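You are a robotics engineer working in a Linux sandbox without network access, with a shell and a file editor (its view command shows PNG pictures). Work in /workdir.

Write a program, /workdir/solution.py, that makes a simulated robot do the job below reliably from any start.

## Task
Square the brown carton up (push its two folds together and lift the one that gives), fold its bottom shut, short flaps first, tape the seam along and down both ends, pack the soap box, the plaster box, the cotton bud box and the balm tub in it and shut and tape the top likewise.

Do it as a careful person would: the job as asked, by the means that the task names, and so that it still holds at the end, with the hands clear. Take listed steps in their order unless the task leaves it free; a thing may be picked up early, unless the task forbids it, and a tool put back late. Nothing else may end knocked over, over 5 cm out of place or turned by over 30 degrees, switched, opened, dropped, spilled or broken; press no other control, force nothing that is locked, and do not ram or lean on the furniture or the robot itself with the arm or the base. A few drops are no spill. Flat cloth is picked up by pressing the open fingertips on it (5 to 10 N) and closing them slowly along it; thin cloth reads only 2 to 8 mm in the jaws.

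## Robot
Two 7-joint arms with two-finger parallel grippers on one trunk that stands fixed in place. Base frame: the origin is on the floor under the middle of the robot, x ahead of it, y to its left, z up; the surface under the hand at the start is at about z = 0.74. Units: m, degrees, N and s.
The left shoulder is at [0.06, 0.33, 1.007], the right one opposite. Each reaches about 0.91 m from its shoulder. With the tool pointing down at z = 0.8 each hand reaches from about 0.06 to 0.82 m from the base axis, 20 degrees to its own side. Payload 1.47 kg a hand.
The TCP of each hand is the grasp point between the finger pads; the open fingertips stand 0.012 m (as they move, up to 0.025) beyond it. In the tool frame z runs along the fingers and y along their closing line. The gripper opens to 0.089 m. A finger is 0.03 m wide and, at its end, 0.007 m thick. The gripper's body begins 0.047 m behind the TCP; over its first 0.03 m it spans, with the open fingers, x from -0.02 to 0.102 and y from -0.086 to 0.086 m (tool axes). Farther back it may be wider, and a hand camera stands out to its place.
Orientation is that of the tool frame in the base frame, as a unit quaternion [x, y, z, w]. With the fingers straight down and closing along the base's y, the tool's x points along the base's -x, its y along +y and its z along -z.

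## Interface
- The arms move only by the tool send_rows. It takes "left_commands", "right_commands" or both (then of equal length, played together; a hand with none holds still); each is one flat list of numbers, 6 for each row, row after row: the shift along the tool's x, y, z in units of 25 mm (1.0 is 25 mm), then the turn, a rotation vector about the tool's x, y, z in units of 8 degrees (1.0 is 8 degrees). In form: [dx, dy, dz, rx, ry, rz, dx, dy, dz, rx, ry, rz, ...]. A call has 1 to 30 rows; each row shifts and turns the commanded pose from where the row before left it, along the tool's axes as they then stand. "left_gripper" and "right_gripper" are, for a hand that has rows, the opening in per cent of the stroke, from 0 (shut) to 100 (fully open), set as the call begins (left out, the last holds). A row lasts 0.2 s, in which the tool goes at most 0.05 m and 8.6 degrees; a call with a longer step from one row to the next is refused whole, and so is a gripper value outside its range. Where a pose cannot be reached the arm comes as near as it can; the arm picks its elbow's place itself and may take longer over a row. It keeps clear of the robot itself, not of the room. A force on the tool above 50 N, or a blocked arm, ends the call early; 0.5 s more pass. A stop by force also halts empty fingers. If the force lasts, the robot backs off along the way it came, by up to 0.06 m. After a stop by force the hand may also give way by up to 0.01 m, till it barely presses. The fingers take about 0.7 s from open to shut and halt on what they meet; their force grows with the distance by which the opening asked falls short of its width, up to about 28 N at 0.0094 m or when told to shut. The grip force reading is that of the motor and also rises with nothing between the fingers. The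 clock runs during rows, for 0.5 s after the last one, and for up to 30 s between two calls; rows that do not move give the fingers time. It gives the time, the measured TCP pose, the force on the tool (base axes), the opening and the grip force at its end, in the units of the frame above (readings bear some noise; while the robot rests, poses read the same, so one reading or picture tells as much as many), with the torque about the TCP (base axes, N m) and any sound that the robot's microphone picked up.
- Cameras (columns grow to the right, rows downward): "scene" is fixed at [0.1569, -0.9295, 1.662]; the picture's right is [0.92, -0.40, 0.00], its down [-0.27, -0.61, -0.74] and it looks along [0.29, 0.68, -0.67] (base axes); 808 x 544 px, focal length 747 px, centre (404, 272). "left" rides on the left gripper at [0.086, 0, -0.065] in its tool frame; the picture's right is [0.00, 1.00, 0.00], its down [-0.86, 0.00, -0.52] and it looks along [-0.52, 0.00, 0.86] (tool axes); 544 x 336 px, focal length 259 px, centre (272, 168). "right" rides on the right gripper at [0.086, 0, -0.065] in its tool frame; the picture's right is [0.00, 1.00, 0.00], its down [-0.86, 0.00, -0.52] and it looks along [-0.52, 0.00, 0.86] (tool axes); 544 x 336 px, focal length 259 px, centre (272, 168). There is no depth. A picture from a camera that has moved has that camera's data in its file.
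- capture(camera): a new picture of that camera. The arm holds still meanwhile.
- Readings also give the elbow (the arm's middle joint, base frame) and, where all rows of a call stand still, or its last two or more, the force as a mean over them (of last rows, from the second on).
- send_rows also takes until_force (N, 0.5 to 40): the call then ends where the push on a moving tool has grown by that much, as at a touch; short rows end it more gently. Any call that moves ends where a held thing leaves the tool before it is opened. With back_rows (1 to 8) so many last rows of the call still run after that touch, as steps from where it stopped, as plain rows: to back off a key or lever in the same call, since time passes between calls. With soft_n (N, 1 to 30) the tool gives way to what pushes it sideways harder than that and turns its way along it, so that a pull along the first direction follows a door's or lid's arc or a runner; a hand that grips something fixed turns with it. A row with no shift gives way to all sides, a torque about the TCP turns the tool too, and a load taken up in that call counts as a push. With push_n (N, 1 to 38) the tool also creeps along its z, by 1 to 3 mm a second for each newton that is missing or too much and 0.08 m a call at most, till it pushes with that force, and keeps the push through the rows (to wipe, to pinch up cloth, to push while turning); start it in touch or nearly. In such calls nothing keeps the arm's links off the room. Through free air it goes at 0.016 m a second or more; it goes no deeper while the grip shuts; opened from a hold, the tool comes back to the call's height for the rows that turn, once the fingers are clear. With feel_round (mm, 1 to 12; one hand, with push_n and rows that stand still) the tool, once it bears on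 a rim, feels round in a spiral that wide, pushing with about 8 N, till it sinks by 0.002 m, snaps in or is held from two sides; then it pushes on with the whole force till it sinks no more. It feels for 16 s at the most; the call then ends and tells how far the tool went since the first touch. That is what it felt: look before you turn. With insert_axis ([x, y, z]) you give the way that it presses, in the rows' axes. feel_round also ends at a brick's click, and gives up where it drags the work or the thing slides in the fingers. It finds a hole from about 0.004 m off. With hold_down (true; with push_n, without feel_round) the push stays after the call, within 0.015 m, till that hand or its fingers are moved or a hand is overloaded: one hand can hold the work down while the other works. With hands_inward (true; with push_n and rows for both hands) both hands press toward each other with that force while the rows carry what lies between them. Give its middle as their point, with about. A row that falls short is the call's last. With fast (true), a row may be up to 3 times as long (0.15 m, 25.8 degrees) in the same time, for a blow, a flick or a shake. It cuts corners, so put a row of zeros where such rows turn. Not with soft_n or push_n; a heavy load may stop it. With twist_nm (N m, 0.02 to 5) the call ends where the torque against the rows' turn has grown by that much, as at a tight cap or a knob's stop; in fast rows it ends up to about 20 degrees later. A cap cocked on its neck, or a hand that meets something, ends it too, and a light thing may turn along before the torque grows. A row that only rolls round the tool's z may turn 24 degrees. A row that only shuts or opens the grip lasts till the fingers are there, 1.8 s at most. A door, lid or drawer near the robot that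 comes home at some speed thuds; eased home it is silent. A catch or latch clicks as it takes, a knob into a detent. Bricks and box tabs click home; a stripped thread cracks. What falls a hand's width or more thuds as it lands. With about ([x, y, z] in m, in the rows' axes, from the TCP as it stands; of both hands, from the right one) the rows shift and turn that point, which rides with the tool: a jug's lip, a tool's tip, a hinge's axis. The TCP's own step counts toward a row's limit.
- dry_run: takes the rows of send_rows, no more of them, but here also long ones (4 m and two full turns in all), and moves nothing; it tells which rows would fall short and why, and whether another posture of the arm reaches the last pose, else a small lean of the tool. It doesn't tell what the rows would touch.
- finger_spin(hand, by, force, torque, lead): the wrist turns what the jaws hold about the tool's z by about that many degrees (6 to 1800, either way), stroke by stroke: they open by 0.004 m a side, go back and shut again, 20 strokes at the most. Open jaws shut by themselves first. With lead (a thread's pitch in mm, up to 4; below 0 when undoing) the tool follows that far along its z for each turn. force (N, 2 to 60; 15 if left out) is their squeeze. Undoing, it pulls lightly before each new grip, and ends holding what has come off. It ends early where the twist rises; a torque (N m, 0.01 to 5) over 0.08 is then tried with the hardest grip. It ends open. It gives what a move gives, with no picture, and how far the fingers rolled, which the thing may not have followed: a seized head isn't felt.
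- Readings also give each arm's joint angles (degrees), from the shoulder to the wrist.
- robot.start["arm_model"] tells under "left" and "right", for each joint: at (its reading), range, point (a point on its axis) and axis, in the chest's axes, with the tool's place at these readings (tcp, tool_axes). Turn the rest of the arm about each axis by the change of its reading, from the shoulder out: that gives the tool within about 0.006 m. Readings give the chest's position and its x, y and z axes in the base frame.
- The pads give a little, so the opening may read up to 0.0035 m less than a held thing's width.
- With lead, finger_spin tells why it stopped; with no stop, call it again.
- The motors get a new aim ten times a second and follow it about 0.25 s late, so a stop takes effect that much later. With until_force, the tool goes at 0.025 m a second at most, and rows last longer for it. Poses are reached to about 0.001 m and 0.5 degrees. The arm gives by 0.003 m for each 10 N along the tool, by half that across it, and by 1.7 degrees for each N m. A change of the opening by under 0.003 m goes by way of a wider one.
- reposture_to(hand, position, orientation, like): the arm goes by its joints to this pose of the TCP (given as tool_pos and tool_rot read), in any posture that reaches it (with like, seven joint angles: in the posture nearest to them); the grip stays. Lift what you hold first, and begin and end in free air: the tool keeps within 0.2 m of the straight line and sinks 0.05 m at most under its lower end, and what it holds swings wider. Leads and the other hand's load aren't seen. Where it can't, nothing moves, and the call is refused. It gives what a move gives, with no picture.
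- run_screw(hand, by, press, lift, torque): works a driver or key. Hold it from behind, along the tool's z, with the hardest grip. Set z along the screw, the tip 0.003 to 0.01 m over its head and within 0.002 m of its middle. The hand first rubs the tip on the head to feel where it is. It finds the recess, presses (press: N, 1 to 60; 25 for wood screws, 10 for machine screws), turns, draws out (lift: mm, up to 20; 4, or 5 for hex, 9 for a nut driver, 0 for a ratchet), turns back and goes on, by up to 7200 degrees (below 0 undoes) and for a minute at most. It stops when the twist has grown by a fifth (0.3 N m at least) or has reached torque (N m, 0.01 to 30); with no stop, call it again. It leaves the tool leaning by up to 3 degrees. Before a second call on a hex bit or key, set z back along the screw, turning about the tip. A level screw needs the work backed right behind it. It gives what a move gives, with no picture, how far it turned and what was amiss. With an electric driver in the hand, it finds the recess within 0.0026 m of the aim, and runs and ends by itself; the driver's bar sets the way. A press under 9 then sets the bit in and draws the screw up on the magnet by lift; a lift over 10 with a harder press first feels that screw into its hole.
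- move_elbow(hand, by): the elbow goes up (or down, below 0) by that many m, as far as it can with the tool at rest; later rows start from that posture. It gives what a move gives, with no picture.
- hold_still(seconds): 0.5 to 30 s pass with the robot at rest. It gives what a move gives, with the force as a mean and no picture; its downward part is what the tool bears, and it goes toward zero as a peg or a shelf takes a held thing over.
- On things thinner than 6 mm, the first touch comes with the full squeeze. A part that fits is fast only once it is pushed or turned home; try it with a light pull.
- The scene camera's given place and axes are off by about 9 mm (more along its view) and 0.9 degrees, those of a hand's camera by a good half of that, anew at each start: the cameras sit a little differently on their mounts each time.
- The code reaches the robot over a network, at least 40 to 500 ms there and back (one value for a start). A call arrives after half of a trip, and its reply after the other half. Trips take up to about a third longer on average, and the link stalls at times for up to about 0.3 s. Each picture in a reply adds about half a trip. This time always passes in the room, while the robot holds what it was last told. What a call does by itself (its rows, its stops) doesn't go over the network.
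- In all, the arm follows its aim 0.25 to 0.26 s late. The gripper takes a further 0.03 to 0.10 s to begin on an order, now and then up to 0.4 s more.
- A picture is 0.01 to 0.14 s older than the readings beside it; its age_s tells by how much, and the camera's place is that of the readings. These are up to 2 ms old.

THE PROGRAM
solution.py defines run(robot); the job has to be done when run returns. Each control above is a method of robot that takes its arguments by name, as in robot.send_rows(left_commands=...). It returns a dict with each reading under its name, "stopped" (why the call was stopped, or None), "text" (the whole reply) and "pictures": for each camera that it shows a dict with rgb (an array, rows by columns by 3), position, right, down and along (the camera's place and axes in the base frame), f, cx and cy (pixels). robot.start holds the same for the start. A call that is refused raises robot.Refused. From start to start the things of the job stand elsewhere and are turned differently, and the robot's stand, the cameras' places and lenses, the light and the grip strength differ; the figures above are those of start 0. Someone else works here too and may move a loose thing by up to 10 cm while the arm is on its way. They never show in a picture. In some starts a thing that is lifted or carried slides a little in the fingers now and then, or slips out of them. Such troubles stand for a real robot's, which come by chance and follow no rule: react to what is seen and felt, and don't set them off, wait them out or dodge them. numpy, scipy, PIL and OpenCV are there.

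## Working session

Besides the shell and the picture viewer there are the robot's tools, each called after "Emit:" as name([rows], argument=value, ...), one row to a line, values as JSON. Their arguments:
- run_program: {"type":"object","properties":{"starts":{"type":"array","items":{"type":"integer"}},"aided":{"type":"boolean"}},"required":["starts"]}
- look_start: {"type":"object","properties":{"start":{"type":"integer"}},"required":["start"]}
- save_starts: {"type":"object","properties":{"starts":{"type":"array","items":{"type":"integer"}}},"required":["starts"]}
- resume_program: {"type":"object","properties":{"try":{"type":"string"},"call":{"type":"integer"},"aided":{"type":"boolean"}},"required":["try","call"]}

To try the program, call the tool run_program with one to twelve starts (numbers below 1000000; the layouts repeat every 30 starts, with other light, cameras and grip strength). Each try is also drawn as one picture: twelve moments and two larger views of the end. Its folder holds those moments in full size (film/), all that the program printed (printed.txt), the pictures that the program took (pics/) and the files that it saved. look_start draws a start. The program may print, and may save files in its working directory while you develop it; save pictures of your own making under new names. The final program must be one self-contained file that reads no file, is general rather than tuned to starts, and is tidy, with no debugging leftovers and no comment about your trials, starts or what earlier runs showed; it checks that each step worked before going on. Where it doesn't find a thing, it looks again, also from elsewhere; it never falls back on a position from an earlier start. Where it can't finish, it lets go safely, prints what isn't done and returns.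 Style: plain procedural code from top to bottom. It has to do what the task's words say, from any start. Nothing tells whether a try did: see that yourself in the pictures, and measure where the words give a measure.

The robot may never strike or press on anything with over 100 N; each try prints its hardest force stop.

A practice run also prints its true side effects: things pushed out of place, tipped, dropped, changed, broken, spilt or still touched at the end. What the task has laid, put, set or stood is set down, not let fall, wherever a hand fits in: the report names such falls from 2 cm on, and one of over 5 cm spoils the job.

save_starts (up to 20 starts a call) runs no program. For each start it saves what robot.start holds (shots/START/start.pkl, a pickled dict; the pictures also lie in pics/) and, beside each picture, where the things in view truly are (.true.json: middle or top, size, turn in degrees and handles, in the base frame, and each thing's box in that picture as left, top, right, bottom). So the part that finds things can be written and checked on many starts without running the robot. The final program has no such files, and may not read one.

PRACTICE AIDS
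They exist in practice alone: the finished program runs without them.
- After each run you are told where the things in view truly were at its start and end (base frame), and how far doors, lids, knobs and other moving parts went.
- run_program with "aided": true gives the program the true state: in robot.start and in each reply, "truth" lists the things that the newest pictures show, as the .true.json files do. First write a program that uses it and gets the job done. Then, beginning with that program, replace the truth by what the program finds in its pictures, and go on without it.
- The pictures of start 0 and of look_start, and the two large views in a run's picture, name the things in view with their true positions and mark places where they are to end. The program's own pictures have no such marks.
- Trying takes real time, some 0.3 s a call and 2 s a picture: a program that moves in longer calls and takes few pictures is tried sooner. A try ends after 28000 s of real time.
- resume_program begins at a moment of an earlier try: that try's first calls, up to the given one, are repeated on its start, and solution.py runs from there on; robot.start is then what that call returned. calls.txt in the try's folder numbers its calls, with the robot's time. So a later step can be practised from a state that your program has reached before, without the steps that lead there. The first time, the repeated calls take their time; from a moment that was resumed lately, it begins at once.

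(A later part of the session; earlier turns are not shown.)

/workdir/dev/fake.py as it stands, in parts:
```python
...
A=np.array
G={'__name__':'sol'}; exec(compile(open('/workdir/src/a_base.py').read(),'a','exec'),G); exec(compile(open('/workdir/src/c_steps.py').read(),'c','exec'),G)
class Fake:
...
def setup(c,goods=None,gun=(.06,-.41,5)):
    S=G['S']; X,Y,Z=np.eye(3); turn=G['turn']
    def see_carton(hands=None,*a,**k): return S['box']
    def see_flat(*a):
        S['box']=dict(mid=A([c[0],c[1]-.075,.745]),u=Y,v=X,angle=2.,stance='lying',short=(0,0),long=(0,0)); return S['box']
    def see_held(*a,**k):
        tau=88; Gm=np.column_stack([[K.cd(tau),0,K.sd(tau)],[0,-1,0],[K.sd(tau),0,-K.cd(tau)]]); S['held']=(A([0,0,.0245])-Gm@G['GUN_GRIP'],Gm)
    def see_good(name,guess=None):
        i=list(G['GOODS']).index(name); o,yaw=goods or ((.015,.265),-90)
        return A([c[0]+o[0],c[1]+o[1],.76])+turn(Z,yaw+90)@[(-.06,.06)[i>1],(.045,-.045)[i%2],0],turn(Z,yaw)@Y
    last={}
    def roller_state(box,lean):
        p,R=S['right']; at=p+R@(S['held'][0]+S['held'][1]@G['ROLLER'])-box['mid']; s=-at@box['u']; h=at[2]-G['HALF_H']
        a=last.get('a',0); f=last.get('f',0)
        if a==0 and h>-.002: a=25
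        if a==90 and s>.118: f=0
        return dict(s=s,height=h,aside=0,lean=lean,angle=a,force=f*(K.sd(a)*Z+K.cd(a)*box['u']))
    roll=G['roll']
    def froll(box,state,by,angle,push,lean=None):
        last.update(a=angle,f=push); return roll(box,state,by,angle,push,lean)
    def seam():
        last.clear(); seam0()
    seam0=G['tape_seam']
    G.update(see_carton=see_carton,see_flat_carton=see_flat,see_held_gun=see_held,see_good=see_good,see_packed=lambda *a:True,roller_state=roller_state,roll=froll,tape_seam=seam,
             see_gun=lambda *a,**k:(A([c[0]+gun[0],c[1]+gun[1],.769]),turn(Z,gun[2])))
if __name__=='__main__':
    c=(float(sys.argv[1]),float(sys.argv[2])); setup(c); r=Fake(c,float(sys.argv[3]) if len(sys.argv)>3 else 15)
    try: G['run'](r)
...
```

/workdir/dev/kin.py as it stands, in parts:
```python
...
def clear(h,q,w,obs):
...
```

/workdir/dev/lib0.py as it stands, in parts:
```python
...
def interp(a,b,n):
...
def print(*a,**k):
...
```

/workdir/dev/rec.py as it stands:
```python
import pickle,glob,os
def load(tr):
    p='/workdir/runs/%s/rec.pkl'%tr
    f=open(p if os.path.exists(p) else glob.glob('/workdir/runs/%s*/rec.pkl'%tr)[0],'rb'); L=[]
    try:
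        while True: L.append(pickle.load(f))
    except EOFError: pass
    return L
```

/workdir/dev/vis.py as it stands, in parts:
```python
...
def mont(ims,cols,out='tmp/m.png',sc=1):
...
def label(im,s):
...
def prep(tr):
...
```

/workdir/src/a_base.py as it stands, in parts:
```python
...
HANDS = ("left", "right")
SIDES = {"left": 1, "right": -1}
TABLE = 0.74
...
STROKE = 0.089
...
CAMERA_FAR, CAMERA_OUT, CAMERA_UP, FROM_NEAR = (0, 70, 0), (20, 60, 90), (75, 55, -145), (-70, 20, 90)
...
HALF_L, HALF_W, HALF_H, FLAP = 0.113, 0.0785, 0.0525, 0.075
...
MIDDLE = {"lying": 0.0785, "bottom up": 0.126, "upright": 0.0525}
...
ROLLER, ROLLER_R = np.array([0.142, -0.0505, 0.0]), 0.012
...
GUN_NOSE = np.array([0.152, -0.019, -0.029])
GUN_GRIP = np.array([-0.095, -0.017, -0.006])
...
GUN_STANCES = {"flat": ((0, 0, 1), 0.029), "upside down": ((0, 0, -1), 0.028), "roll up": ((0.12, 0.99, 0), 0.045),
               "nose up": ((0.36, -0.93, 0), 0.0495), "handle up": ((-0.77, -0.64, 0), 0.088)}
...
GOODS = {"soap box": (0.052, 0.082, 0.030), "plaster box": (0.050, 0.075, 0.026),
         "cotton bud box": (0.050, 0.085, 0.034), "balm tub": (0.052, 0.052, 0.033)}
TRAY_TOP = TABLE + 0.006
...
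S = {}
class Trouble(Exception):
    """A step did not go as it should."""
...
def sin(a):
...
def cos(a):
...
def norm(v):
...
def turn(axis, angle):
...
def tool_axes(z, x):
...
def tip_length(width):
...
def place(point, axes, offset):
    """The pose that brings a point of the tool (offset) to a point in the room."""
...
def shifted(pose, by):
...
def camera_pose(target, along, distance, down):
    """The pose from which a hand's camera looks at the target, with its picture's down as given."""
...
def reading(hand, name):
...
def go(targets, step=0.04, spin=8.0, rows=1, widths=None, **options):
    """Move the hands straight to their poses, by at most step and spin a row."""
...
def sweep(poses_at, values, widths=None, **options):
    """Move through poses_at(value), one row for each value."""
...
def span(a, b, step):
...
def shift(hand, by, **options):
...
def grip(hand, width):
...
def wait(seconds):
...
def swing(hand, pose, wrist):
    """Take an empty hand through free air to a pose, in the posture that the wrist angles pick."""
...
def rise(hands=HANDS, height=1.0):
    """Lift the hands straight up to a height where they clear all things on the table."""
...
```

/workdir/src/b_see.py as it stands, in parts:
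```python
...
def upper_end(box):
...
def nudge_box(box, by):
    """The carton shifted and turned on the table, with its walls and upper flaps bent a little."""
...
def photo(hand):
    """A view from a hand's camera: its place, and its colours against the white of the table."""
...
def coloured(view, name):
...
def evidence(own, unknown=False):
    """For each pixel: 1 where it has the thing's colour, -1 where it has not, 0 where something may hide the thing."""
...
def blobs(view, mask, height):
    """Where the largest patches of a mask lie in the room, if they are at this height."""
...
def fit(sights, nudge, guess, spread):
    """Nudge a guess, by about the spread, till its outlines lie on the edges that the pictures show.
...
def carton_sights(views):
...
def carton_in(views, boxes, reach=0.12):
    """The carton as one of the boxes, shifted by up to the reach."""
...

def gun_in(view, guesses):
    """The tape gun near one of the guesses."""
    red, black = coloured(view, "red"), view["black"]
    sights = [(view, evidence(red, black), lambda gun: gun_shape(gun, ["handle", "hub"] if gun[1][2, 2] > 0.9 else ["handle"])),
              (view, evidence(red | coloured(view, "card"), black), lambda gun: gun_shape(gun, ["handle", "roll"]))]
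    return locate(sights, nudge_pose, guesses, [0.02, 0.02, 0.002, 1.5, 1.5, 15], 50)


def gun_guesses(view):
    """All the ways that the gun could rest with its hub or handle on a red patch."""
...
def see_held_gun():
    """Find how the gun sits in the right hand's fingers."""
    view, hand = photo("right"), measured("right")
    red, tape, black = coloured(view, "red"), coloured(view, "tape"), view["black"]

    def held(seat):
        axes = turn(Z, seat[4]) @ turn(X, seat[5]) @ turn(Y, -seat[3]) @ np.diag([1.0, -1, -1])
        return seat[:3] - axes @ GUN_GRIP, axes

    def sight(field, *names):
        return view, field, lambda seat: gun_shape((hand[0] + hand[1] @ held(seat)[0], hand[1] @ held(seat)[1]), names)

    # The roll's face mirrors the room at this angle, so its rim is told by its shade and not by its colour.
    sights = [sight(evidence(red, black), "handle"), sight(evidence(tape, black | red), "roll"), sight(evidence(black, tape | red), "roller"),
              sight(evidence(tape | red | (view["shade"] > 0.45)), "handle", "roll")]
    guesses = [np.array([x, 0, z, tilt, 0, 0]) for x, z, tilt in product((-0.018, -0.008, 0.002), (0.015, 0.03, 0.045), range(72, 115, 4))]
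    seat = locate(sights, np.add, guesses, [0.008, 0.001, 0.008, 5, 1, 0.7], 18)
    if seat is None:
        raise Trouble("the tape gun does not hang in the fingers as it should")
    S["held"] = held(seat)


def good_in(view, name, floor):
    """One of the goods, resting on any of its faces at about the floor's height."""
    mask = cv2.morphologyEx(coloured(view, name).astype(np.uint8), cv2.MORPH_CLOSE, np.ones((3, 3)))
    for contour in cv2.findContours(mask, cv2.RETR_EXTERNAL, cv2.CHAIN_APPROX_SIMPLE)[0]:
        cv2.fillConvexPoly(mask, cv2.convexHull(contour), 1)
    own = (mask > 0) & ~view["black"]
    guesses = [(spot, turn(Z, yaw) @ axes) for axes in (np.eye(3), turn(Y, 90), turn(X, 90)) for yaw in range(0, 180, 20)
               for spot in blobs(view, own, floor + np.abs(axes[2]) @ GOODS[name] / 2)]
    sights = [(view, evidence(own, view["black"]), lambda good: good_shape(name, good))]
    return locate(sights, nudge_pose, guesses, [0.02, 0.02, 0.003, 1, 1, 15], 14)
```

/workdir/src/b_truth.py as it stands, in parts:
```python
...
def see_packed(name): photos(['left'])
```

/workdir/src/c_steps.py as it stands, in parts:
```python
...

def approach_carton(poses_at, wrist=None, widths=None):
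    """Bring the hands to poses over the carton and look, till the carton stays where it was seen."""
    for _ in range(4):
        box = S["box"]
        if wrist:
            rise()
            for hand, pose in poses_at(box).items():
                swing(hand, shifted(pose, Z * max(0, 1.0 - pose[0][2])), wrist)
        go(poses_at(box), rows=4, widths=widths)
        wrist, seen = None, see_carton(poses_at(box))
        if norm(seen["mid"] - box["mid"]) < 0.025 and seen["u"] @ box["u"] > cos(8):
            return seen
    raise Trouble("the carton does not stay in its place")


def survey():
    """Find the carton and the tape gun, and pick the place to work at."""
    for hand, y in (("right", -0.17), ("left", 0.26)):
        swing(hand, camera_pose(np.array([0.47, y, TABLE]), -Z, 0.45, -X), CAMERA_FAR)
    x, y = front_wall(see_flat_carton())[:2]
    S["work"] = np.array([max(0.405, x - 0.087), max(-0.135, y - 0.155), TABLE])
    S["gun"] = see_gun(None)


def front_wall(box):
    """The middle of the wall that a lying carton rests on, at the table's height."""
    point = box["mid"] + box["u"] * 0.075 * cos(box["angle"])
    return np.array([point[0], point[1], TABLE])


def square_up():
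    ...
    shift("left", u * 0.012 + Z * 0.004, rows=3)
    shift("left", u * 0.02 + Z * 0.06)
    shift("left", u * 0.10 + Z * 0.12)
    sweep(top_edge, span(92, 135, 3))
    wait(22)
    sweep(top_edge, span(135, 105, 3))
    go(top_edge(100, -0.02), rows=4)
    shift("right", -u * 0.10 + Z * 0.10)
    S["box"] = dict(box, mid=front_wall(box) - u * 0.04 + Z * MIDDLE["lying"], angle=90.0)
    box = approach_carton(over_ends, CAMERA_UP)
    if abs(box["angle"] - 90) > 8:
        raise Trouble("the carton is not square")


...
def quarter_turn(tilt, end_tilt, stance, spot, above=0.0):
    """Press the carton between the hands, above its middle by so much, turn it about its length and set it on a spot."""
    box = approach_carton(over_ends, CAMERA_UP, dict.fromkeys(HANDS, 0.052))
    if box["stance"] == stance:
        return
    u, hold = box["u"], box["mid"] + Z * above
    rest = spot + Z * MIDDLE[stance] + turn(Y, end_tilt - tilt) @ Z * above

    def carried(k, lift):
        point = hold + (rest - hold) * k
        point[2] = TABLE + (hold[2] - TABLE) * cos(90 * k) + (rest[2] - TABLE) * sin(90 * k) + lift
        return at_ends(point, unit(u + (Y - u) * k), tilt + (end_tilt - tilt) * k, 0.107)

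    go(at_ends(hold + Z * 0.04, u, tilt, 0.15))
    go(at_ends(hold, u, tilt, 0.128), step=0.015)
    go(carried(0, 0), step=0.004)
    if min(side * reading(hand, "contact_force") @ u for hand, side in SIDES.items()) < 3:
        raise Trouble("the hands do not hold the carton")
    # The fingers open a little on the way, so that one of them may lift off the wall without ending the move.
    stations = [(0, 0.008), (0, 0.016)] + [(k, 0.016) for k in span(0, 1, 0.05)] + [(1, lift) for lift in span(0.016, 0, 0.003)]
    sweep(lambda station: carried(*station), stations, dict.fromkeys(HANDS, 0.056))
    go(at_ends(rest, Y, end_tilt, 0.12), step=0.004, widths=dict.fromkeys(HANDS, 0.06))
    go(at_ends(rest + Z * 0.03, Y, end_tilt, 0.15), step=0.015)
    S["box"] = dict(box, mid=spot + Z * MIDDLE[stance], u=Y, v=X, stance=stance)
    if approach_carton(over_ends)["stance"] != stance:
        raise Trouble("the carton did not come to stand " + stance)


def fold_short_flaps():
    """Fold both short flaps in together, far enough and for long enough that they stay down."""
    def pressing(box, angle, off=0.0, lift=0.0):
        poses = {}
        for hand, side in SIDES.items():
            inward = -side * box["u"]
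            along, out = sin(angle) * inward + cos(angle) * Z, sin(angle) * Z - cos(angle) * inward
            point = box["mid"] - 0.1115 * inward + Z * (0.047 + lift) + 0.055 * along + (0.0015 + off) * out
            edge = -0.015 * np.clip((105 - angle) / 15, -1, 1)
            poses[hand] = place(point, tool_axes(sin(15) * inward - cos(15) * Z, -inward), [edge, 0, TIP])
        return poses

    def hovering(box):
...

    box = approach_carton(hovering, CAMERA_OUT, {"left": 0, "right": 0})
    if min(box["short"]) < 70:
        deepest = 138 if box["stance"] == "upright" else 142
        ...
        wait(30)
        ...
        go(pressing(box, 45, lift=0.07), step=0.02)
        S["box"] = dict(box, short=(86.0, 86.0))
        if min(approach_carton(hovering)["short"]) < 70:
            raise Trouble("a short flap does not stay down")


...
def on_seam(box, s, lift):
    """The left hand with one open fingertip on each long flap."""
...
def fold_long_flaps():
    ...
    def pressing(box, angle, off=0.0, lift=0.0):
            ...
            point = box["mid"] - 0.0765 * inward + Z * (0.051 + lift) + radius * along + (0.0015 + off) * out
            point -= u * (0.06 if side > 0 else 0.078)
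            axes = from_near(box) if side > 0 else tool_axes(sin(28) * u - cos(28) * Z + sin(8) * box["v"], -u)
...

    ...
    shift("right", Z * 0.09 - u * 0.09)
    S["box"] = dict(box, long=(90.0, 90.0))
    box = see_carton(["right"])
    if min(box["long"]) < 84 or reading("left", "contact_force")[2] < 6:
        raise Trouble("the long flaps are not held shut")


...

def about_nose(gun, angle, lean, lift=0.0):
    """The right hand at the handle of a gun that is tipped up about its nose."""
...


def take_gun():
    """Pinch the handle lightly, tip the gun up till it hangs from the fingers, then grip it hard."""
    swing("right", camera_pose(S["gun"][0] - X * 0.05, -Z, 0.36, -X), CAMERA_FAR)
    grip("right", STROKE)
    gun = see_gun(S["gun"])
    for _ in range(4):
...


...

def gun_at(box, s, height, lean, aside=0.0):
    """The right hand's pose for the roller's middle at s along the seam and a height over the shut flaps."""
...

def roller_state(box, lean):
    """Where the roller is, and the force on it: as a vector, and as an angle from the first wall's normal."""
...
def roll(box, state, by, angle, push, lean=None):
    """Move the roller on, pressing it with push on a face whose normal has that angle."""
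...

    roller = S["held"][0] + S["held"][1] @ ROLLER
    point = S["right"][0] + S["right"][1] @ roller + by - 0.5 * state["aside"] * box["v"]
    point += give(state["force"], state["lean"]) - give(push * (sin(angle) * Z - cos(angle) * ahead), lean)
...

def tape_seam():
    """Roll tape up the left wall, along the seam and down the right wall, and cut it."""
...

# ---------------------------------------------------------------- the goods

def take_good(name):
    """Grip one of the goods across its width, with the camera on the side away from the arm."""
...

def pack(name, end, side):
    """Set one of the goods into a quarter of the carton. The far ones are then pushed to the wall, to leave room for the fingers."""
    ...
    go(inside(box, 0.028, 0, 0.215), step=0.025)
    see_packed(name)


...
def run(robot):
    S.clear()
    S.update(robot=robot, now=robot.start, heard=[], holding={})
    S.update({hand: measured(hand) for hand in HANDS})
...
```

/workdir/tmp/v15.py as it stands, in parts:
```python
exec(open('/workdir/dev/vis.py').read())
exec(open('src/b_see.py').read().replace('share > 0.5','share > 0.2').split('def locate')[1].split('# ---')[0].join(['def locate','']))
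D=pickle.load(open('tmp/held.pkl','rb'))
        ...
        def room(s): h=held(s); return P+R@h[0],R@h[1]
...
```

```bash
cd /workdir; cat dev/data.py; cat tmp/v10.py; cat tmp/v12.py; cat dev/lay.py; python dev/lay.py 2>&1 | head -40
```

```text
import sys,glob; sys.path.insert(0,'/workdir/dev')
from rec import load
import numpy as np
def looks(tr):
    """every hand-camera capture of a run: (call, hand, picture, truth, readings, caller names, kept state)"""
    L=load(tr); now=L[0]; out=[]
    for i,e in enumerate(L[1:],1):
        if isinstance(e[2],tuple): continue
        if e[0]!='capture': now=e[2]; continue
        h=e[1]['camera']
        if h!='scene': out.append(dict(i=i,hand=h,pic=e[2]['pictures'][h],truth={t['name']:t for t in e[2].get('truth',[])},now=now,fn=[f[0] for f in e[3]],keep=e[4]))
    return L[0],out
RUNS=[d.split('/')[-1] for d in sorted(glob.glob('/workdir/runs/04[679]*')) if 'start5'!=d.split('_')[-1]]
exec(open('/workdir/dev/vis.py').read())
import time; rng=np.random.default_rng(0); E={}
for tr in RUNS:
    st,L=prep(tr)
    for k,l in enumerate(L):
        if 'see_carton' not in l['fn'] or not l['box']: continue
        if k and L[k-1]['i']==l['i']-1 and 'see_carton' in L[k-1]['fn']: continue
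        U=[l]+[o for o in L[k+1:k+2] if o['i']==l['i']+1 and 'see_carton' in o['fn']]
        b=l['box']; b['bottom']=np.array(b['bottom']); b['top']=np.array(b['top'])
        g=nudge_box(b,np.r_[rng.normal(0,1,4)*[.008,.008,3,2 if b['angle']>10 else 0],np.zeros(4)])
        t=time.time(); r=carton_in([u['v'] for u in U],[g],0); t=time.time()-t
        key=([f for f in l['fn'] if f not in('shut_and_tape',)][0],len(U),b['stance'])
        if r is None: print('FAIL',tr,l['i'],key,S['q']); continue
        e=np.r_[(r['mid']-b['mid'])*1e3,yaw(r['u'])-yaw(b['u']),r['angle']-b['angle'],*S['q'][0],t]
        E.setdefault(key,[]).append(e)
        if np.abs(e[:2]).max()>3.5 or abs(e[3])>2: print('off',tr,l['i'],key,e.round(1))
for k,e in E.items():
    e=np.array(e); print(k,len(e),'mean',e.mean(0)[:5].round(1),'sd',e.std(0)[:5].round(1),'agree min',e[:,5].min(),'share min',e[:,6].min(),'t %.2f'%e[:,7].mean())
exec(open('/workdir/dev/vis.py').read())
import time; E={}; ims=[]
for tr in RUNS[int(sys.argv[1])::2]:
    st,L=prep(tr)
    T={t['name']:t for t in st.get('truth',[])}
    g0=tgood(T,'red tape gun') or next((tgood(l['truth'],'red tape gun') for l in L if tgood(l['truth'],'red tape gun')),None)
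    for k,l in enumerate(L):
        v=l['v']; S['now']=l['now']; S['robot'].pic=l['pic']; t=time.time(); S['q']=None
        if 'see_gun' in l['fn']:
            g=tgood(l['truth'],'red tape gun') or (g0 if l['i']<104 else None)
            if not g: continue
            r=gun_in(v,gun_guesses(v) if v['position'][2]>1.05 else [nudge_pose(g,np.array([.004,-.004,0,0,0,2]))]); key='gun '+('far' if v['position'][2]>1.05 else 'near')
            e=r and np.r_[(r[0]+r[1]@GUN_GRIP-g[0]-g[1]@GUN_GRIP)*1e3,np.degrees(rotvec(r[1]@g[1].T))]
            sh=r and gun_shape(r,['handle','roll'])
        elif 'see_held_gun' in l['fn']:
            tt=l['truth'].get('red tape gun'); key='held'
            if not tt: continue
            try: see_held_gun(); r=S['held']
            except Trouble: r=None
            P,R=measured('right'); c=R.T@(np.array(tt['centre'])-P); hh=R.T@(np.array(tt['handles'][0])-P); d=c-hh
            tau=np.degrees(np.arctan2(d[2],d[0])); G=turn(Y,-tau)@np.diag([1.,-1,-1])
            e=r and np.r_[(r[0]+r[1]@ROLLER-c-G@ROLLER)*1e3,np.degrees(rotvec(r[1]@G.T))]
            sh=r and gun_shape((P+R@r[0],R@r[1]),['handle','roll'])
        elif 'see_good' in l['fn'] or 'see_packed' in l['fn']:
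            for n in GOODS:
                g=tgood(l['truth'],n)
                if not g: continue
                px=project(v,good_shape(n,g)[0]); 
                if px.min()<0 or px[:,0].max()>544 or px[:,1].max()>336: continue
                inbox=g[0][1]<.12
                if inbox!=('see_packed' in l['fn']): continue
                t=time.time(); S['q']=None; r=good_in(v,n,TRAY_TOP+.001*inbox); key=n+(' in' if inbox else ' far' if v['position'][2]>1.05 else ' near')
                if r:
                    ang=(yaw(r[1][:,1])-yaw(g[1][:,1])+90)%180-90
                    e=np.r_[(r[0]-g[0])*1e3,np.degrees(np.arccos(min(1,abs(r[1][2,2])))),0,ang*(n!='balm tub')]
                    E.setdefault(key,[]).append(np.r_[e,S['q'],0,time.time()-t])
                if not r or np.abs(e).max()>4:
                    print(tr,l['i'],key,r and e.round(1),S['q']); ims.append(label(draw(v,good_shape(n,r)) if r else v['rgb'].copy(),'%s %d %s'%(tr[-2:],l['i'],n)))
            continue
        else: continue
        if r: E.setdefault(key,[]).append(np.r_[e,S['q'],0,time.time()-t])
        if not r or np.abs(e).max()>4.5:
            print(tr,l['i'],key,r and e.round(1),S['q']); ims.append(label(draw(v,sh) if r else v['rgb'].copy(),'%s %d'%(tr[-2:],l['i'])))
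for k,e in sorted(E.items()):
    e=np.array(e); print(k,len(e),'med',np.median(e,0)[:6].round(1),'mad',(1.5*np.median(np.abs(e-np.median(e,0)),0))[:6].round(1),'agree min',e[:,6].min(),'share min',e[:,7].min(),'t %.2f'%e[:,8].mean())
mont(ims[:20],4,'tmp/m%s.png'%sys.argv[1],.7)
import json,glob,numpy as np
def lay(s):
    D={}
    for f in sorted(glob.glob('/workdir/shots/%d/pics/*.true.json'%(s%30))):
        T=json.load(open(f)); k=[v for v in T.values() if isinstance(v,list) and v and isinstance(v[0],dict)]
        for t in (k[0] if k else []): D[t['name']]=t
    return D
if __name__=='__main__':
    for s in range(30):
        D=lay(s); c=D['brown carton']; g=D.get('red tape gun')
        print(s,'c',np.round(np.array(c['centre'][:2])*1000),c['yaw'],'gun',(np.round((np.array(g['centre'][:2])-c['centre'][:2])*1000),g['yaw']) if g else None,[ (n[:3],*np.round((np.array(D[n]['centre'][:2])-c['centre'][:2])*1000).astype(int).tolist()) for n in D if n in('soap box','balm tub')], D.get('soap box',{}).get('yaw'))
0 c [421.  -5.] -90.0 gun None [('soa', -47, 310), ('bal', 75, 220)] -90.0
1 c [371. -55.] -90.0 gun None [('soa', 183, 326), ('bal', 71, 428)] 85.0
2 c [421. -55.] -90.0 gun None [('soa', 20, 335), ('bal', -38, 476)] 59.0
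3 c [371. -55.] -90.0 gun None [('soa', 57, 411), ('bal', 171, 312)] -95.0
4 c [571. -55.] -90.0 gun None [('soa', -49, 316), ('bal', 71, 224)] -91.0
5 c [571.  -5.] -90.0 gun None [('soa', -47, 310), ('bal', 75, 220)] -90.0
6 c [471. -55.] -90.0 gun None [('soa', -47, 310), ('bal', 75, 220)] -90.0
7 c [521. -55.] -90.0 gun None [('soa', -47, 310), ('bal', 75, 220)] -90.0
8 c [421. -55.] -90.0 gun None [('soa', -47, 310), ('bal', 75, 220)] -90.0
9 c [521. -55.] -90.0 gun None [('soa', 55, 473), ('bal', 102, 329)] -125.0
10 c [371.  -5.] -90.0 gun None [('soa', -67, 434), ('bal', 57, 346)] -89.0
11 c [521. -55.] -90.0 gun None [('soa', -47, 310), ('bal', 75, 220)] -90.0
12 c [471.  -5.] -90.0 gun None [('soa', -47, 310), ('bal', 75, 220)] -90.0
13 c [571. -55.] -90.0 gun None [('soa', -47, 310), ('bal', 75, 220)] -90.0
14 c [471. -55.] -90.0 gun None [('soa', -47, 310), ('bal', 75, 220)] -90.0
15 c [471. -55.] -90.0 gun None [('soa', -47, 310), ('bal', 75, 220)] -90.0
16 c [471. -55.] -90.0 gun None [('soa', -47, 310), ('bal', 75, 220)] -90.0
17 c [471.  45.] -90.0 gun None [('soa', -47, 310), ('bal', 75, 220)] -90.0
18 c [421. -55.] -90.0 gun None [('soa', -47, 310), ('bal', 75, 220)] -90.0
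19 c [421. -55.] -90.0 gun None [('soa', -47, 310), ('bal', 75, 220)] -90.0
20 c [571. -55.] -90.0 gun (array([  10., -413.]), 6.0) [('soa', 10, 320), ('bal', 93, 447)] 3.0
21 c [471. -55.] -90.0 gun None [('soa', -53, 317), ('bal', 73, 232)] -88.0
22 c [571.  45.] -90.0 gun None [('soa', -47, 310), ('bal', 75, 220)] -90.0
23 c [568.  -4.] -89.0 gun None [('soa', 183, 349), ('bal', 48, 418)] 99.0
24 c [471. -55.] -90.0 gun None [('soa', 211, 308), ('bal', 91, 400)] 89.0
25 c [471. -55.] -90.0 gun None [('soa', 23, 308), ('bal', -98, 400)] 89.0
26 c [371. -55.] -90.0 gun None [('soa', -49, 441), ('bal', 58, 335)] -98.0
Traceback (most recent call last):
  File "/workdir/dev/lay.py", line 10, in <module>
    D=lay(s); c=D['brown carton']; g=D.get('red tape gun')
                ~^^^^^^^^^^^^^^^^
KeyError: 'brown carton'
```

```bash
cd /workdir; cat > tmp/w1.py <<'E'
exec(open('/workdir/dev/vis.py').read())
ims=[]
for tr in ['049_start31','049_start52','049_start40','049_start34']:
    st,L=prep(tr)
    for l in L[:3]: ims.append(label(l['v']['rgb'].copy(),'%s %d %s'%(tr[-2:],l['i'],l['hand'])))
    print(tr,[ (l['i'],l['hand'],l['v']['position'].round(2)) for l in L[:3]])
mont(ims,3,'tmp/m.png',.8)
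E
python tmp/w1.py; ls runs/049_start31; for d in runs/04[679]*; do echo -n "$d "; grep -m1 -o 'tap\[[^]]*\] y[-0-9]*' $d/log.txt | tr '\n' ' '; grep -m1 -o 'B\[[^]]*\]' $d/log.txt; done
```

```text
049_start31 [(7, 'left', array([0.47, 0.26, 1.19])), (8, 'right', array([ 0.47, -0.17,  1.19])), (9, 'right', array([ 0.47, -0.17,  1.19]))]
049_start52 [(7, 'left', array([0.47, 0.26, 1.19])), (8, 'right', array([ 0.47, -0.17,  1.19])), (9, 'right', array([ 0.47, -0.17,  1.19]))]
049_start40 [(6, 'left', array([0.47, 0.26, 1.19])), (7, 'right', array([ 0.47, -0.17,  1.19])), (8, 'right', array([ 0.47, -0.17,  1.19]))]
049_start34 [(7, 'left', array([0.47, 0.26, 1.19])), (8, 'right', array([ 0.47, -0.17,  1.19])), (9, 'right', array([ 0.47, -0.17,  1.19]))]
calls.txt
film
film.png
log.txt
pics
printed.txt
rec.pkl
solution.py
runs/046_start0 tap[455,-399,769] y-4 B[421,-80,747]
runs/046_start5 tap[642,-423,769] y8 B[571,-80,747]
runs/047_start1 tap[508,-458,769] y-13 B[371,-130,747]
runs/047_start10 tap[528,-420,769] y18 B[371,-80,747]
runs/047_start2 tap[492,-460,769] y4 B[421,-130,747]
runs/047_start20 tap[581,-468,769] y6 B[571,-130,748]
runs/047_start22 tap[699,-354,769] y6 B[571,-30,747]
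runs/047_start23 tap[585,-424,769] y8 B[569,-79,747]
runs/047_start27 tap[483,-390,769] y0 B[421,-80,747]
runs/047_start9 tap[596,-475,769] y13 B[521,-130,747]
runs/049_start31 tap[508,-458,769] y-13 B[371,-130,747]
runs/049_start32 tap[492,-459,769] y4 B[421,-130,747]
runs/049_start33 tap[489,-451,769] y-3 B[371,-130,748]
runs/049_start34 tap[621,-470,769] y13 B[571,-130,748]
runs/049_start39 tap[597,-475,769] y13 B[521,-130,747]
runs/049_start40 tap[528,-420,769] y18 B[371,-80,747]
runs/049_start50 tap[581,-468,769] y6 B[571,-130,748]
runs/049_start52 tap[699,-354,769] y6 B[571,-30,748]
runs/049_start53 tap[585,-424,769] y8 B[569,-79,747]
runs/049_start54 tap[498,-445,769] y4 B[471,-130,747]
runs/049_start56 tap[438,-466,769] y2 B[371,-130,747]
runs/049_start57 tap[483,-390,769] y0 B[421,-80,748]
```

View /workdir/tmp/m.png

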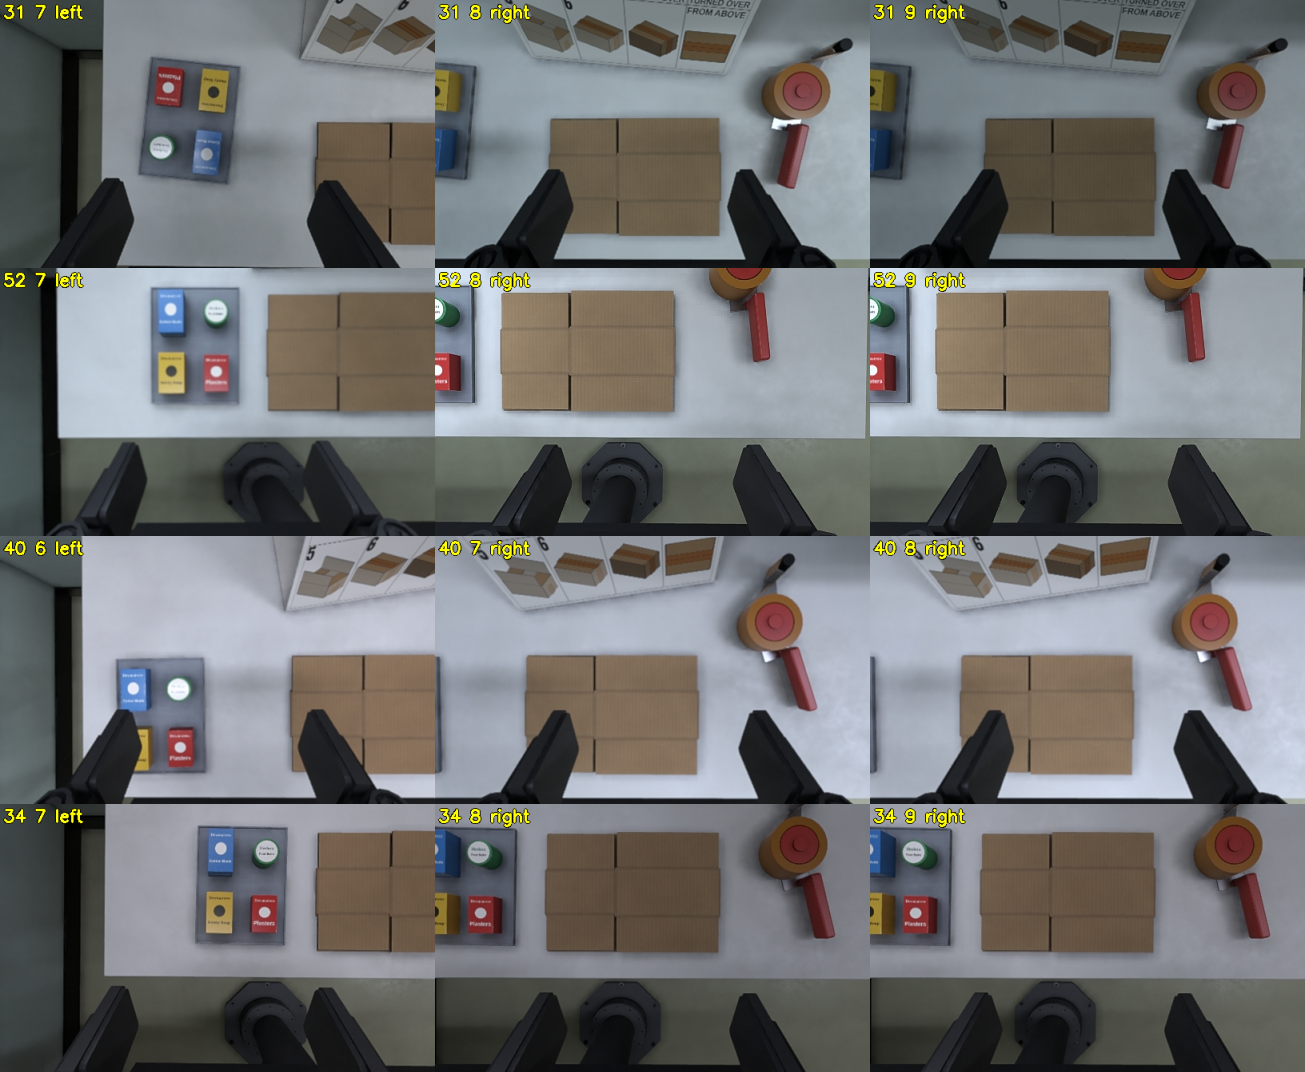

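```bash
cd /workdir; mkdir -p old; cp -r src old/src_049; python - <<'E'
import re
p='src/b_see.py'; s=open(p).read()
s=s.replace('''def gun_in(view, guesses):''','''def see_carton(hands, others=()):
    """Look at the carton. The others are further ways that it may be by now."""
    views = [photo(hand) for hand in hands]
    box = carton_in(views, [S["box"]] + [nudge_box({**S["box"], **other}, np.zeros(8)) for other in others])
    if box is None:
        raise Trouble("the carton is not where it should be")
    S["box"], S["views"] = box, views
    return box


def calibrate(views, box):
    """Fit the carton and the mounts of both cameras together. Returns the carton, or None where the views disagree."""
    def nudge(guess, by):
        S["mount"] = {"left": by[8:14], "right": by[14:]}
        return nudge_box(guess, by)

    for _ in range(2):
        box, merit = fit(carton_sights(views), nudge, box, [0.02, 0.02, 10, 5, 4, 4, 4, 4] + 2 * (3 * [0.005] + 3 * [0.6]))
    S['q']=round(merit)
    return box if merit > 60 * len(views) else None


def gun_in(view, guesses):''')
s=s.replace('''[0.008, 0.001, 0.008, 5, 1, 0.7], 18)''','''[0.008, 0.001, 0.008, 5, 1, 0.7], 25)''')
s=s.replace('''    own = (mask > 0) & ~view["black"]
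''','''    fingers = view["black"] & (np.arange(len(mask)) > 190)[:, None]
    own = (mask > 0) & ~fingers
''').replace('''evidence(own, view["black"]), lambda good''','''evidence(own, fingers), lambda good''')
open(p,'w').write(s+"\n\n\n")

p='src/c_steps.py'; s=open(p).read()
def sub(a,b,n=1):
    global s
    assert s.count(a)>=1,a
    s=s.replace(a,b) if n==0 else s.replace(a,b,n)
def block(start,end,new):
    global s
    i=s.index(start); j=s.index(end,i); s=s[:i]+new+s[j:]
block('def survey():','def front_wall','''def look_down(hand, x, y, height=0.45, lean=0):
    """A view of a place on the table from high above, with the fingers open."""
    rise([hand])
    swing(hand, camera_pose(np.array([x, y, TABLE]), turn(Y, lean) @ -Z, height, -X), CAMERA_FAR)
    grip(hand, STROKE)
    return photo(hand)


def survey():
    """Find the flat carton, learn from it how the cameras sit, and pick the place to work at."""
    for x in (0.47, 0.56, 0.42):
        S["mount"] = {hand: np.zeros(6) for hand in HANDS}
        views = [look_down("right", x, -0.17), look_down("left", x, 0.26)]
        flat = {"u": Y, "v": X, "angle": 2.0, "stance": "lying", "bottom": np.zeros(4), "top": np.zeros(4)}
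        box = carton_in(views[:1], [{**flat, "mid": spot} for spot in blobs(views[0], coloured(views[0], "card"), TABLE + 0.007)], 0.03)
        if box:
            go({hand: camera_pose(box["mid"] + 0.17 * side * Y, -Z, 0.38, turn(Z, -70 * side) @ -X) for hand, side in SIDES.items()})
            box = calibrate(views + [photo(hand) for hand in HANDS], box)
        if box:
            x, y = front_wall(box)[:2]
            S.update(box=box, work=np.array([max(0.405, x - 0.087), max(-0.135, y - 0.155), TABLE]), free_to=x + 0.17)
            S["home"] = (np.array([x + 0.08, y - 0.40, TABLE]), np.eye(3))
            return
    raise Trouble("the flat carton is not to be seen")


''')
sub('''def approach_carton(poses_at, wrist=None, widths=None):''','''def approach_carton(poses_at, wrist=None, widths=None, others=()):''')
sub('''see_carton(poses_at(box))''','''see_carton(poses_at(box), others)''')
sub('''    S["box"] = dict(box, mid=front_wall(box) - u * 0.04 + Z * MIDDLE["lying"], angle=90.0)
    box = approach_carton(over_ends, CAMERA_UP)
''','''    S["box"] = {**box, "mid": front_wall(box) - u * 0.04 + Z * MIDDLE["lying"], "angle": 90.0}
    box = approach_carton(over_ends, CAMERA_UP, others=[{"angle": angle} for angle in (2.0, 35.0, 65.0)])
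''')
sub('''    S["box"] = dict(box, mid=spot + Z * MIDDLE[stance], u=Y, v=X, stance=stance)
    if approach_carton(over_ends)["stance"] != stance:''','''    S["box"] = {**box, "mid": spot + Z * MIDDLE[stance], "u": Y, "v": X, "stance": stance}
    if approach_carton(over_ends, others=[{"stance": box["stance"]}])["stance"] != stance:''')
sub('''def fold_short_flaps():''','''def folds(box):
    """How far the upper flaps are folded in: left, right, front, back."""
    return box[upper_end(box)]


def folded(box, *angles):
    return {upper_end(box): np.array(angles, float)}


def fold_short_flaps():''')
sub('''    if min(box["short"]) < 70:''','''    if min(folds(box)[:2]) < 60:''')
sub('''        S["box"] = dict(box, short=(86.0, 86.0))
        if min(approach_carton(hovering)["short"]) < 70:''','''        S["box"] = {**box, **folded(box, 86, 86, 0, 0)}
        box = approach_carton(hovering, others=[folded(box, 10, 86, 0, 0), folded(box, 86, 10, 0, 0)])
        if min(folds(box)[:2]) < 60:''')
sub('''            point -= u * (0.06 if side > 0 else 0.078)''','''            point -= u * (0.066 if side > 0 else 0.072)''')
sub('''    S["box"] = dict(box, long=(90.0, 90.0))
    box = see_carton(["right"])
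    if min(box["long"]) < 84 or''','''    S["box"] = {**box, **folded(box, 90, 90, 90, 90)}
    box = see_carton(["right"], [folded(box, 90, 90, 45, 90), folded(box, 90, 90, 90, 45)])
    if min(folds(box)) < 75 or''')
block('def about_nose','def gun_at','''def about_nose(gun, angle, lean, lift=0.0, at=GUN_GRIP):
    """The right hand at the handle of a gun that is tipped up about its nose."""
    point = gun[0] + gun[1] @ (GUN_NOSE + turn(Y, angle) @ (at - GUN_NOSE)) + Z * lift
    return {"right": place(point, gun[1] @ turn(Y, -lean) @ np.diag([1.0, -1, -1]), [0, 0, 0.0245])}


def level(gun):
    """The pose of a gun that lies flat, without the tilt that a fit leaves."""
    return np.array([gun[0][0], gun[0][1], TABLE + GUN_STANCES["flat"][1]]), tool_axes(Z, gun[1][:, 0])


def find_gun():
    """Look for the tape gun from above, first about its own place."""
    home = S["home"][0]
    for x, y in ((home[0], home[1]), (home[0] - 0.1, home[1] + 0.1), (S["work"][0] + 0.1, S["work"][1])):
        view = look_down("right", x, y, 0.40)
        gun = gun_in(view, gun_guesses(view))
        if gun:
            return gun
    raise Trouble("the tape gun is not to be seen")


def take_gun():
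    """Pinch the handle lightly, tip the gun up till it hangs from the fingers, then grip it hard."""
    gun = level(find_gun())
    for _ in range(4):
        go(about_nose(gun, 0, 0, 0.16), widths={"right": 0.056})
        go(about_nose(gun, 0, 0, 0.07), step=0.03)
        guess, gun = gun, gun_in(photo("right"), [gun])
        gun = level(gun or find_gun())
        if norm(gun[0] - guess[0]) < 0.015 and S["right"][0][2] < 0.9:
            break
    else:
        raise Trouble("the tape gun does not stay in its place")
    S["home"] = gun
    go(about_nose(gun, 0, 0, 0.03), step=0.02)
    if not go(about_nose(gun, 0, 0), step=0.006, until_force=8):
        raise Trouble("the fingers met the tape gun")
    go(about_nose(gun, 0, 0), rows=5, widths={"right": 0.0187})
    if not 0.0195 < reading("right", "width") < 0.026:
        raise Trouble("the fingers did not get the gun's handle")
    S["holding"]["right"] = 0.012
    sweep(lambda angle: about_nose(gun, angle, 0.52 * angle), span(0, 65, 2.5))
    grip("right", 0)
    go(about_nose(gun, 65, 0.52 * 65, 0.04), step=0.01)
    wait(1.0)
    S["weight"], S["closed"] = reading("right", "contact_force")[2], reading("right", "width")
    see_held_gun()


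def return_gun():
    """Stand the gun on its nose where it lay, and lay it down with a light grip."""
    def laying(angle, lift=0.0):
        origin, axes = S["held"]
        lean = np.degrees(np.arctan2(axes[2, 0], axes[0, 0])) - 60
        return about_nose(S["home"], angle, lean * angle / 60, lift, axes.T @ ([0, 0, 0.0245] - origin))

    go(laying(60, 0.06), step=0.02, spin=5)
    see_held_gun()
    go(laying(60, 0.025), step=0.02, spin=3)
    go(laying(60, -0.006), step=0.005, until_force=3)
    sweep(laying, span(60, 3, 2.5), {"right": 0.0187})
    go(laying(0, -0.004), step=0.003, until_force=4)
    del S["holding"]["right"]
    grip("right", 0.056)
    shift("right", Z * 0.07, step=0.02)
    gun = gun_in(photo("right"), [S["home"]])
    rise(["right"])
    if gun is None or norm(gun[0] - S["home"][0]) > 0.035:
        raise Trouble("the tape gun is not back in its place")


''')
sub('''    roller = S["held"][0] + S["held"][1] @ ROLLER
''','''    if reading("right", "width") > S["closed"] + 0.0012:
        # The load pries the fingers open: more of it would only turn the gun in them.
        push = min(push, max(norm(state["force"]), 4.5))
    roller = S["held"][0] + S["held"][1] @ ROLLER
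''')
block('def tape_seam():','# ---------------------------------------------------------------- the goods','''def bring_gun(box):
    """Carry the gun to the carton's left end: low and behind the carton, or over it where there is no room."""
    aside, low = min(0.16, S["free_to"] - 0.03 - box["mid"][0]), TABLE + 0.05 - box["mid"][2] - HALF_H
    if aside > 0.135:
        way = [(0.17, low, 50, aside), (-0.10, low, 45, aside), (-0.175, low, 62, aside - 0.02), (-0.175, -0.06, 76, 0.06)]
    else:
        way = [(0.22, 0.03, 45, 0.09), (0.03, 0.03, 42, 0.08), (-0.16, 0.03, 50, 0.08), (-0.16, -0.02, 72, 0.03)]
    for station in way + [(-0.15, -0.06, 86, 0)]:
        go(gun_at(box, *station), step=0.03, spin=5)
    see_held_gun()
    go(gun_at(box, -0.15, -0.06, 86), rows=3)


def tape_seam():
    """Roll tape up the left wall, along the seam and down the right wall, and cut it. Returns whether it ran in one piece."""
    box, stay = S["box"], np.zeros(3)
    u, v = box["u"], box["v"]
    state = roll(box, roller_state(box, 86), -u * 0.025, 0, 1)
    for push in (2.5, 3, 3.5, 4, 4.5, 5, 5.5):
        state = roll(box, state, stay, 0, push)
    while state["angle"] < 20 and state["height"] < 0.015:
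        if state["height"] < -0.04:
            S["heard"].clear()
        state = roll(box, state, Z * np.clip(-0.004 - state["height"], 0.005, 0.0125), 0, 5.5)
    for _ in range(10):
        if state["angle"] < 76:
            a = np.clip(state["angle"], 0, 90)
            b = min(a + 30, 90)
            state = roll(box, state, ROLLER_R * ((cos(b) - cos(a)) * u + (sin(b) - sin(a)) * Z), b, 5.5)
    for _ in range(2):
        state = roll(box, state, -u * 0.012, 90, 7)
    shift("left", Z * 0.03, step=0.004)
    shift("left", -v * 0.12, step=0.02)
    state = roller_state(box, 86)
    while state["s"] < 0.085:
        state = roll(box, state, -u * 0.02, 90, 6.5, np.interp(state["s"] + 0.02, [-0.085, 0.085], [86, 25]))
    go({"left": shifted(on_seam(box, 0.06, 0.02), -v * 0.12)}, step=0.02)
    go({"left": on_seam(box, 0.06, 0.02)}, step=0.02)
    go({"left": on_seam(box, 0.06, -0.010)}, step=0.005)
    state = roller_state(box, state["lean"])
    while state["force"][2] > 2.5 and state["s"] < 0.14:
        state = roll(box, state, -u * 0.004, 90, 5.5, 25)
    state = roll(box, state, -u * 0.003 - Z * 0.012, 180, 0, 8)
    for _ in range(5):
        if -state["force"] @ u < 4.7:
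            state = roll(box, state, stay, 180, 5.5)
    for depth in (0.015, 0.026, 0.037):
        state = roll(box, state, -Z * max(depth + state["height"], 0), 180, 5.5)
    whole = "snap" not in S["heard"]
    state = roll(box, state, -Z * (0.052 + state["height"]), 180, 5.5)
    S["heard"].clear()
    for lean in (25, 40, 45, 50, 55):
        if "snap" not in S["heard"]:
            state = roll(box, state, stay, 180, 4.5, lean)
    roll(box, state, stay, 180, 0)
    shift("right", -u * 0.03, step=0.005)
    go(gun_at(box, 0.20, -0.03, 55), step=0.015, spin=4)
    shift("left", Z * 0.03, step=0.005)
    upright = tool_axes(-Z, S["left"][1][:, 0])
    go({"left": (S["left"][0] + Z * 0.05, upright)}, step=0.02, spin=6)
    go({"left": (box["mid"] * [1, 1, 0] + u * 0.14 + Z * 1.02, upright)}, step=0.03)
    return whole


''')
block('def take_good(name):','def pack(','''def find_good(name):
    """Look for one of the goods to the left of the carton, from one place after another."""
    x, y = S["work"][0] + 0.08, S["box"]["mid"][1] + 0.37
    for ahead, aside, lean in ((0, 0, 18), (0.1, 0, 0), (-0.1, 0, 18), (0, -0.15, 10)):
        good = good_in(look_down("left", x + ahead, y + aside, 0.42, lean), name, TRAY_TOP)
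        if good:
            return good
    raise Trouble("the %s is not to be seen" % name)


def take_good(name):
    """Grip one of the goods across its width, with the camera on the side away from the arm."""
    width = GOODS[name][0]

    def over(good, lift):
        along = X if name == "balm tub" else good[1][:, 1]
        along = along * np.sign(along @ (good[0] - [0.06, 0.33, 0]))
        point = np.array([good[0][0], good[0][1], TRAY_TOP + 0.009 + lift])
        return {"left": place(point, tool_axes(-Z, along), [0, 0, tip_length(width)])}

    good = find_good(name)
    for _ in range(4):
        go(over(good, 0.12), widths={"left": width + 0.022})
        go(over(good, 0.07), step=0.03)
        guess, good = good, good_in(photo("left"), name, TRAY_TOP) or find_good(name)
        if norm((good[0] - guess[0])[:2]) < 0.015 and S["left"][0][2] < 0.9:
            break
    else:
        raise Trouble("the %s does not stay in its place" % name)
    go(over(good, 0.04), step=0.02)
    if not go(over(good, 0), step=0.006, until_force=6):
        raise Trouble("the fingers met the " + name)
    grip("left", width - 0.008)
    if abs(reading("left", "width") - width) > 0.0045:
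        raise Trouble("the fingers did not get the " + name)
    S["holding"]["left"] = width - 0.006
    go(over(good, 0.08), step=0.02)


''')
sub('''    see_packed(name)
''','''    good = good_in(photo("left"), name, TABLE + 0.007)
    if good is None or abs((good[0] - box["mid"]) @ box["u"]) > HALF_L or abs((good[0] - box["mid"]) @ box["v"]) > HALF_W:
        print("the %s is not seen in the carton" % name)
''')
sub('''    take_gun()
    tape_seam()
''','''    take_gun()
    bring_gun(S["box"])
    if not tape_seam():
        print("the tape parted")
''')
sub('''heard=[], holding={})''','''heard=[], holding={}, white={})''')
open(p,'w').write(s)
E
cat > tmp/ed.py <<'E'
"""tiny edit helpers"""
class Ed:
    def __init__(s,p): s.p='/workdir/'+p; s.s=open(s.p).read()
    def sub(s,a,b,all=False):
        assert s.s.count(a)==1 or (all and s.s.count(a)),(s.s.count(a),a)
        s.s=s.s.replace(a,b); return s
    def block(s,start,end,new):
        i=s.s.index(start); j=s.s.index(end,i) if end else len(s.s); s.s=s.s[:i]+new+s.s[j:]; return s
    def save(s): open(s.p,'w').write(s.s)
E
python - <<'E'
import sys; sys.path.insert(0,'/workdir/tmp')
from ed import Ed
e=Ed('dev/fake.py')
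e.sub("exec(compile(open('/workdir/src/c_steps.py')","exec(compile(open('/workdir/src/b_see.py').read(),'b','exec'),G); exec(compile(open('/workdir/src/c_steps.py')")
e.block("    def see_flat(","    def see_held(","""    def flat(*a): return dict(mid=A([c[0],c[1]-.075,.745]),u=Y,v=X,angle=2.,stance='lying',bottom=np.zeros(4),top=np.zeros(4))
""")
e.block("    def see_good(","    last={}","""    def good_in(view,name,floor):
        if floor>.7465: return S['box']['mid'],np.eye(3)
        i=list(G['GOODS']).index(name); o,yaw=goods or ((.015,.265),-90)
        return A([c[0]+o[0],c[1]+o[1],.76])+turn(Z,yaw+90)@[(-.06,.06)[i>1],(.045,-.045)[i%2],0],turn(Z,yaw)
""")
e.block("    G.update(see_carton","if __name__","""    G.update(see_carton=see_carton,carton_in=flat,calibrate=flat,photo=lambda h:None,coloured=lambda *a:None,blobs=lambda *a:[],gun_guesses=lambda v:[],see_held_gun=see_held,good_in=good_in,roller_state=roller_state,roll=froll,tape_seam=seam,
             gun_in=lambda *a,**k:(A([c[0]+gun[0],c[1]+gun[1],.769]),turn(Z,gun[2])))
""")
e.sub("last.clear(); seam0()","last.clear(); return seam0()")
e.sub("setup(c);","setup(c,gun=eval(sys.argv[4]) if len(sys.argv)>4 else (.06,-.41,5));")
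e.save()
E
(python dev/fake.py .371 -.055 15 "(.137,-.403,-13)" > tmp/f1.txt & python dev/fake.py .571 .045 15 "(.128,-.4,6)" > tmp/f2.txt; wait; python dev/fake.py .571 -.055 15 "(.05,-.415,13)" > tmp/f3.txt & python dev/fake.py .421 -.055 15 "(.07,-.405,4)" > tmp/f4.txt; wait); cat tmp/f[1-4].txt
```

```text
(0.371, -0.055) time 849 calls 388
   fold_long_flaps:219 bo arms=4
   fold_long_flaps:223 bo arms=11
   fold_long_flaps:224 bo arms=12
   bring_gun:358 bo rshelf=11
   pack:471 up lJ7=4
   pack:472 up lJ7=0
   pack:474 up lJ7=0
   pack:475 up lJ7=2
   fold_long_flaps:219 up arms=4
   fold_long_flaps:223 up arms=11
   fold_long_flaps:224 up arms=12
(0.571, 0.045) time 848 calls 388
   fold_long_flaps:219 bo arms=4
   fold_long_flaps:223 bo arms=11
   fold_long_flaps:224 bo arms=12
   fold_long_flaps:219 up arms=4
   fold_long_flaps:223 up arms=11
   fold_long_flaps:224 up arms=12
(0.571, -0.055) time 847 calls 388
   fold_long_flaps:219 bo arms=4
   fold_long_flaps:223 bo arms=11
   fold_long_flaps:224 bo arms=12
   fold_long_flaps:219 up arms=4
   fold_long_flaps:223 up arms=11
   fold_long_flaps:224 up arms=12
(0.421, -0.055) time 847 calls 388
   fold_long_flaps:219 bo arms=4
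   fold_long_flaps:223 bo arms=11
   fold_long_flaps:224 bo arms=12
   pack:471 up lJ7=5
   pack:472 up lJ7=1
   pack:474 up lJ7=1
   pack:475 up lJ7=3
   fold_long_flaps:219 up arms=4
   fold_long_flaps:223 up arms=11
   fold_long_flaps:224 up arms=12
```

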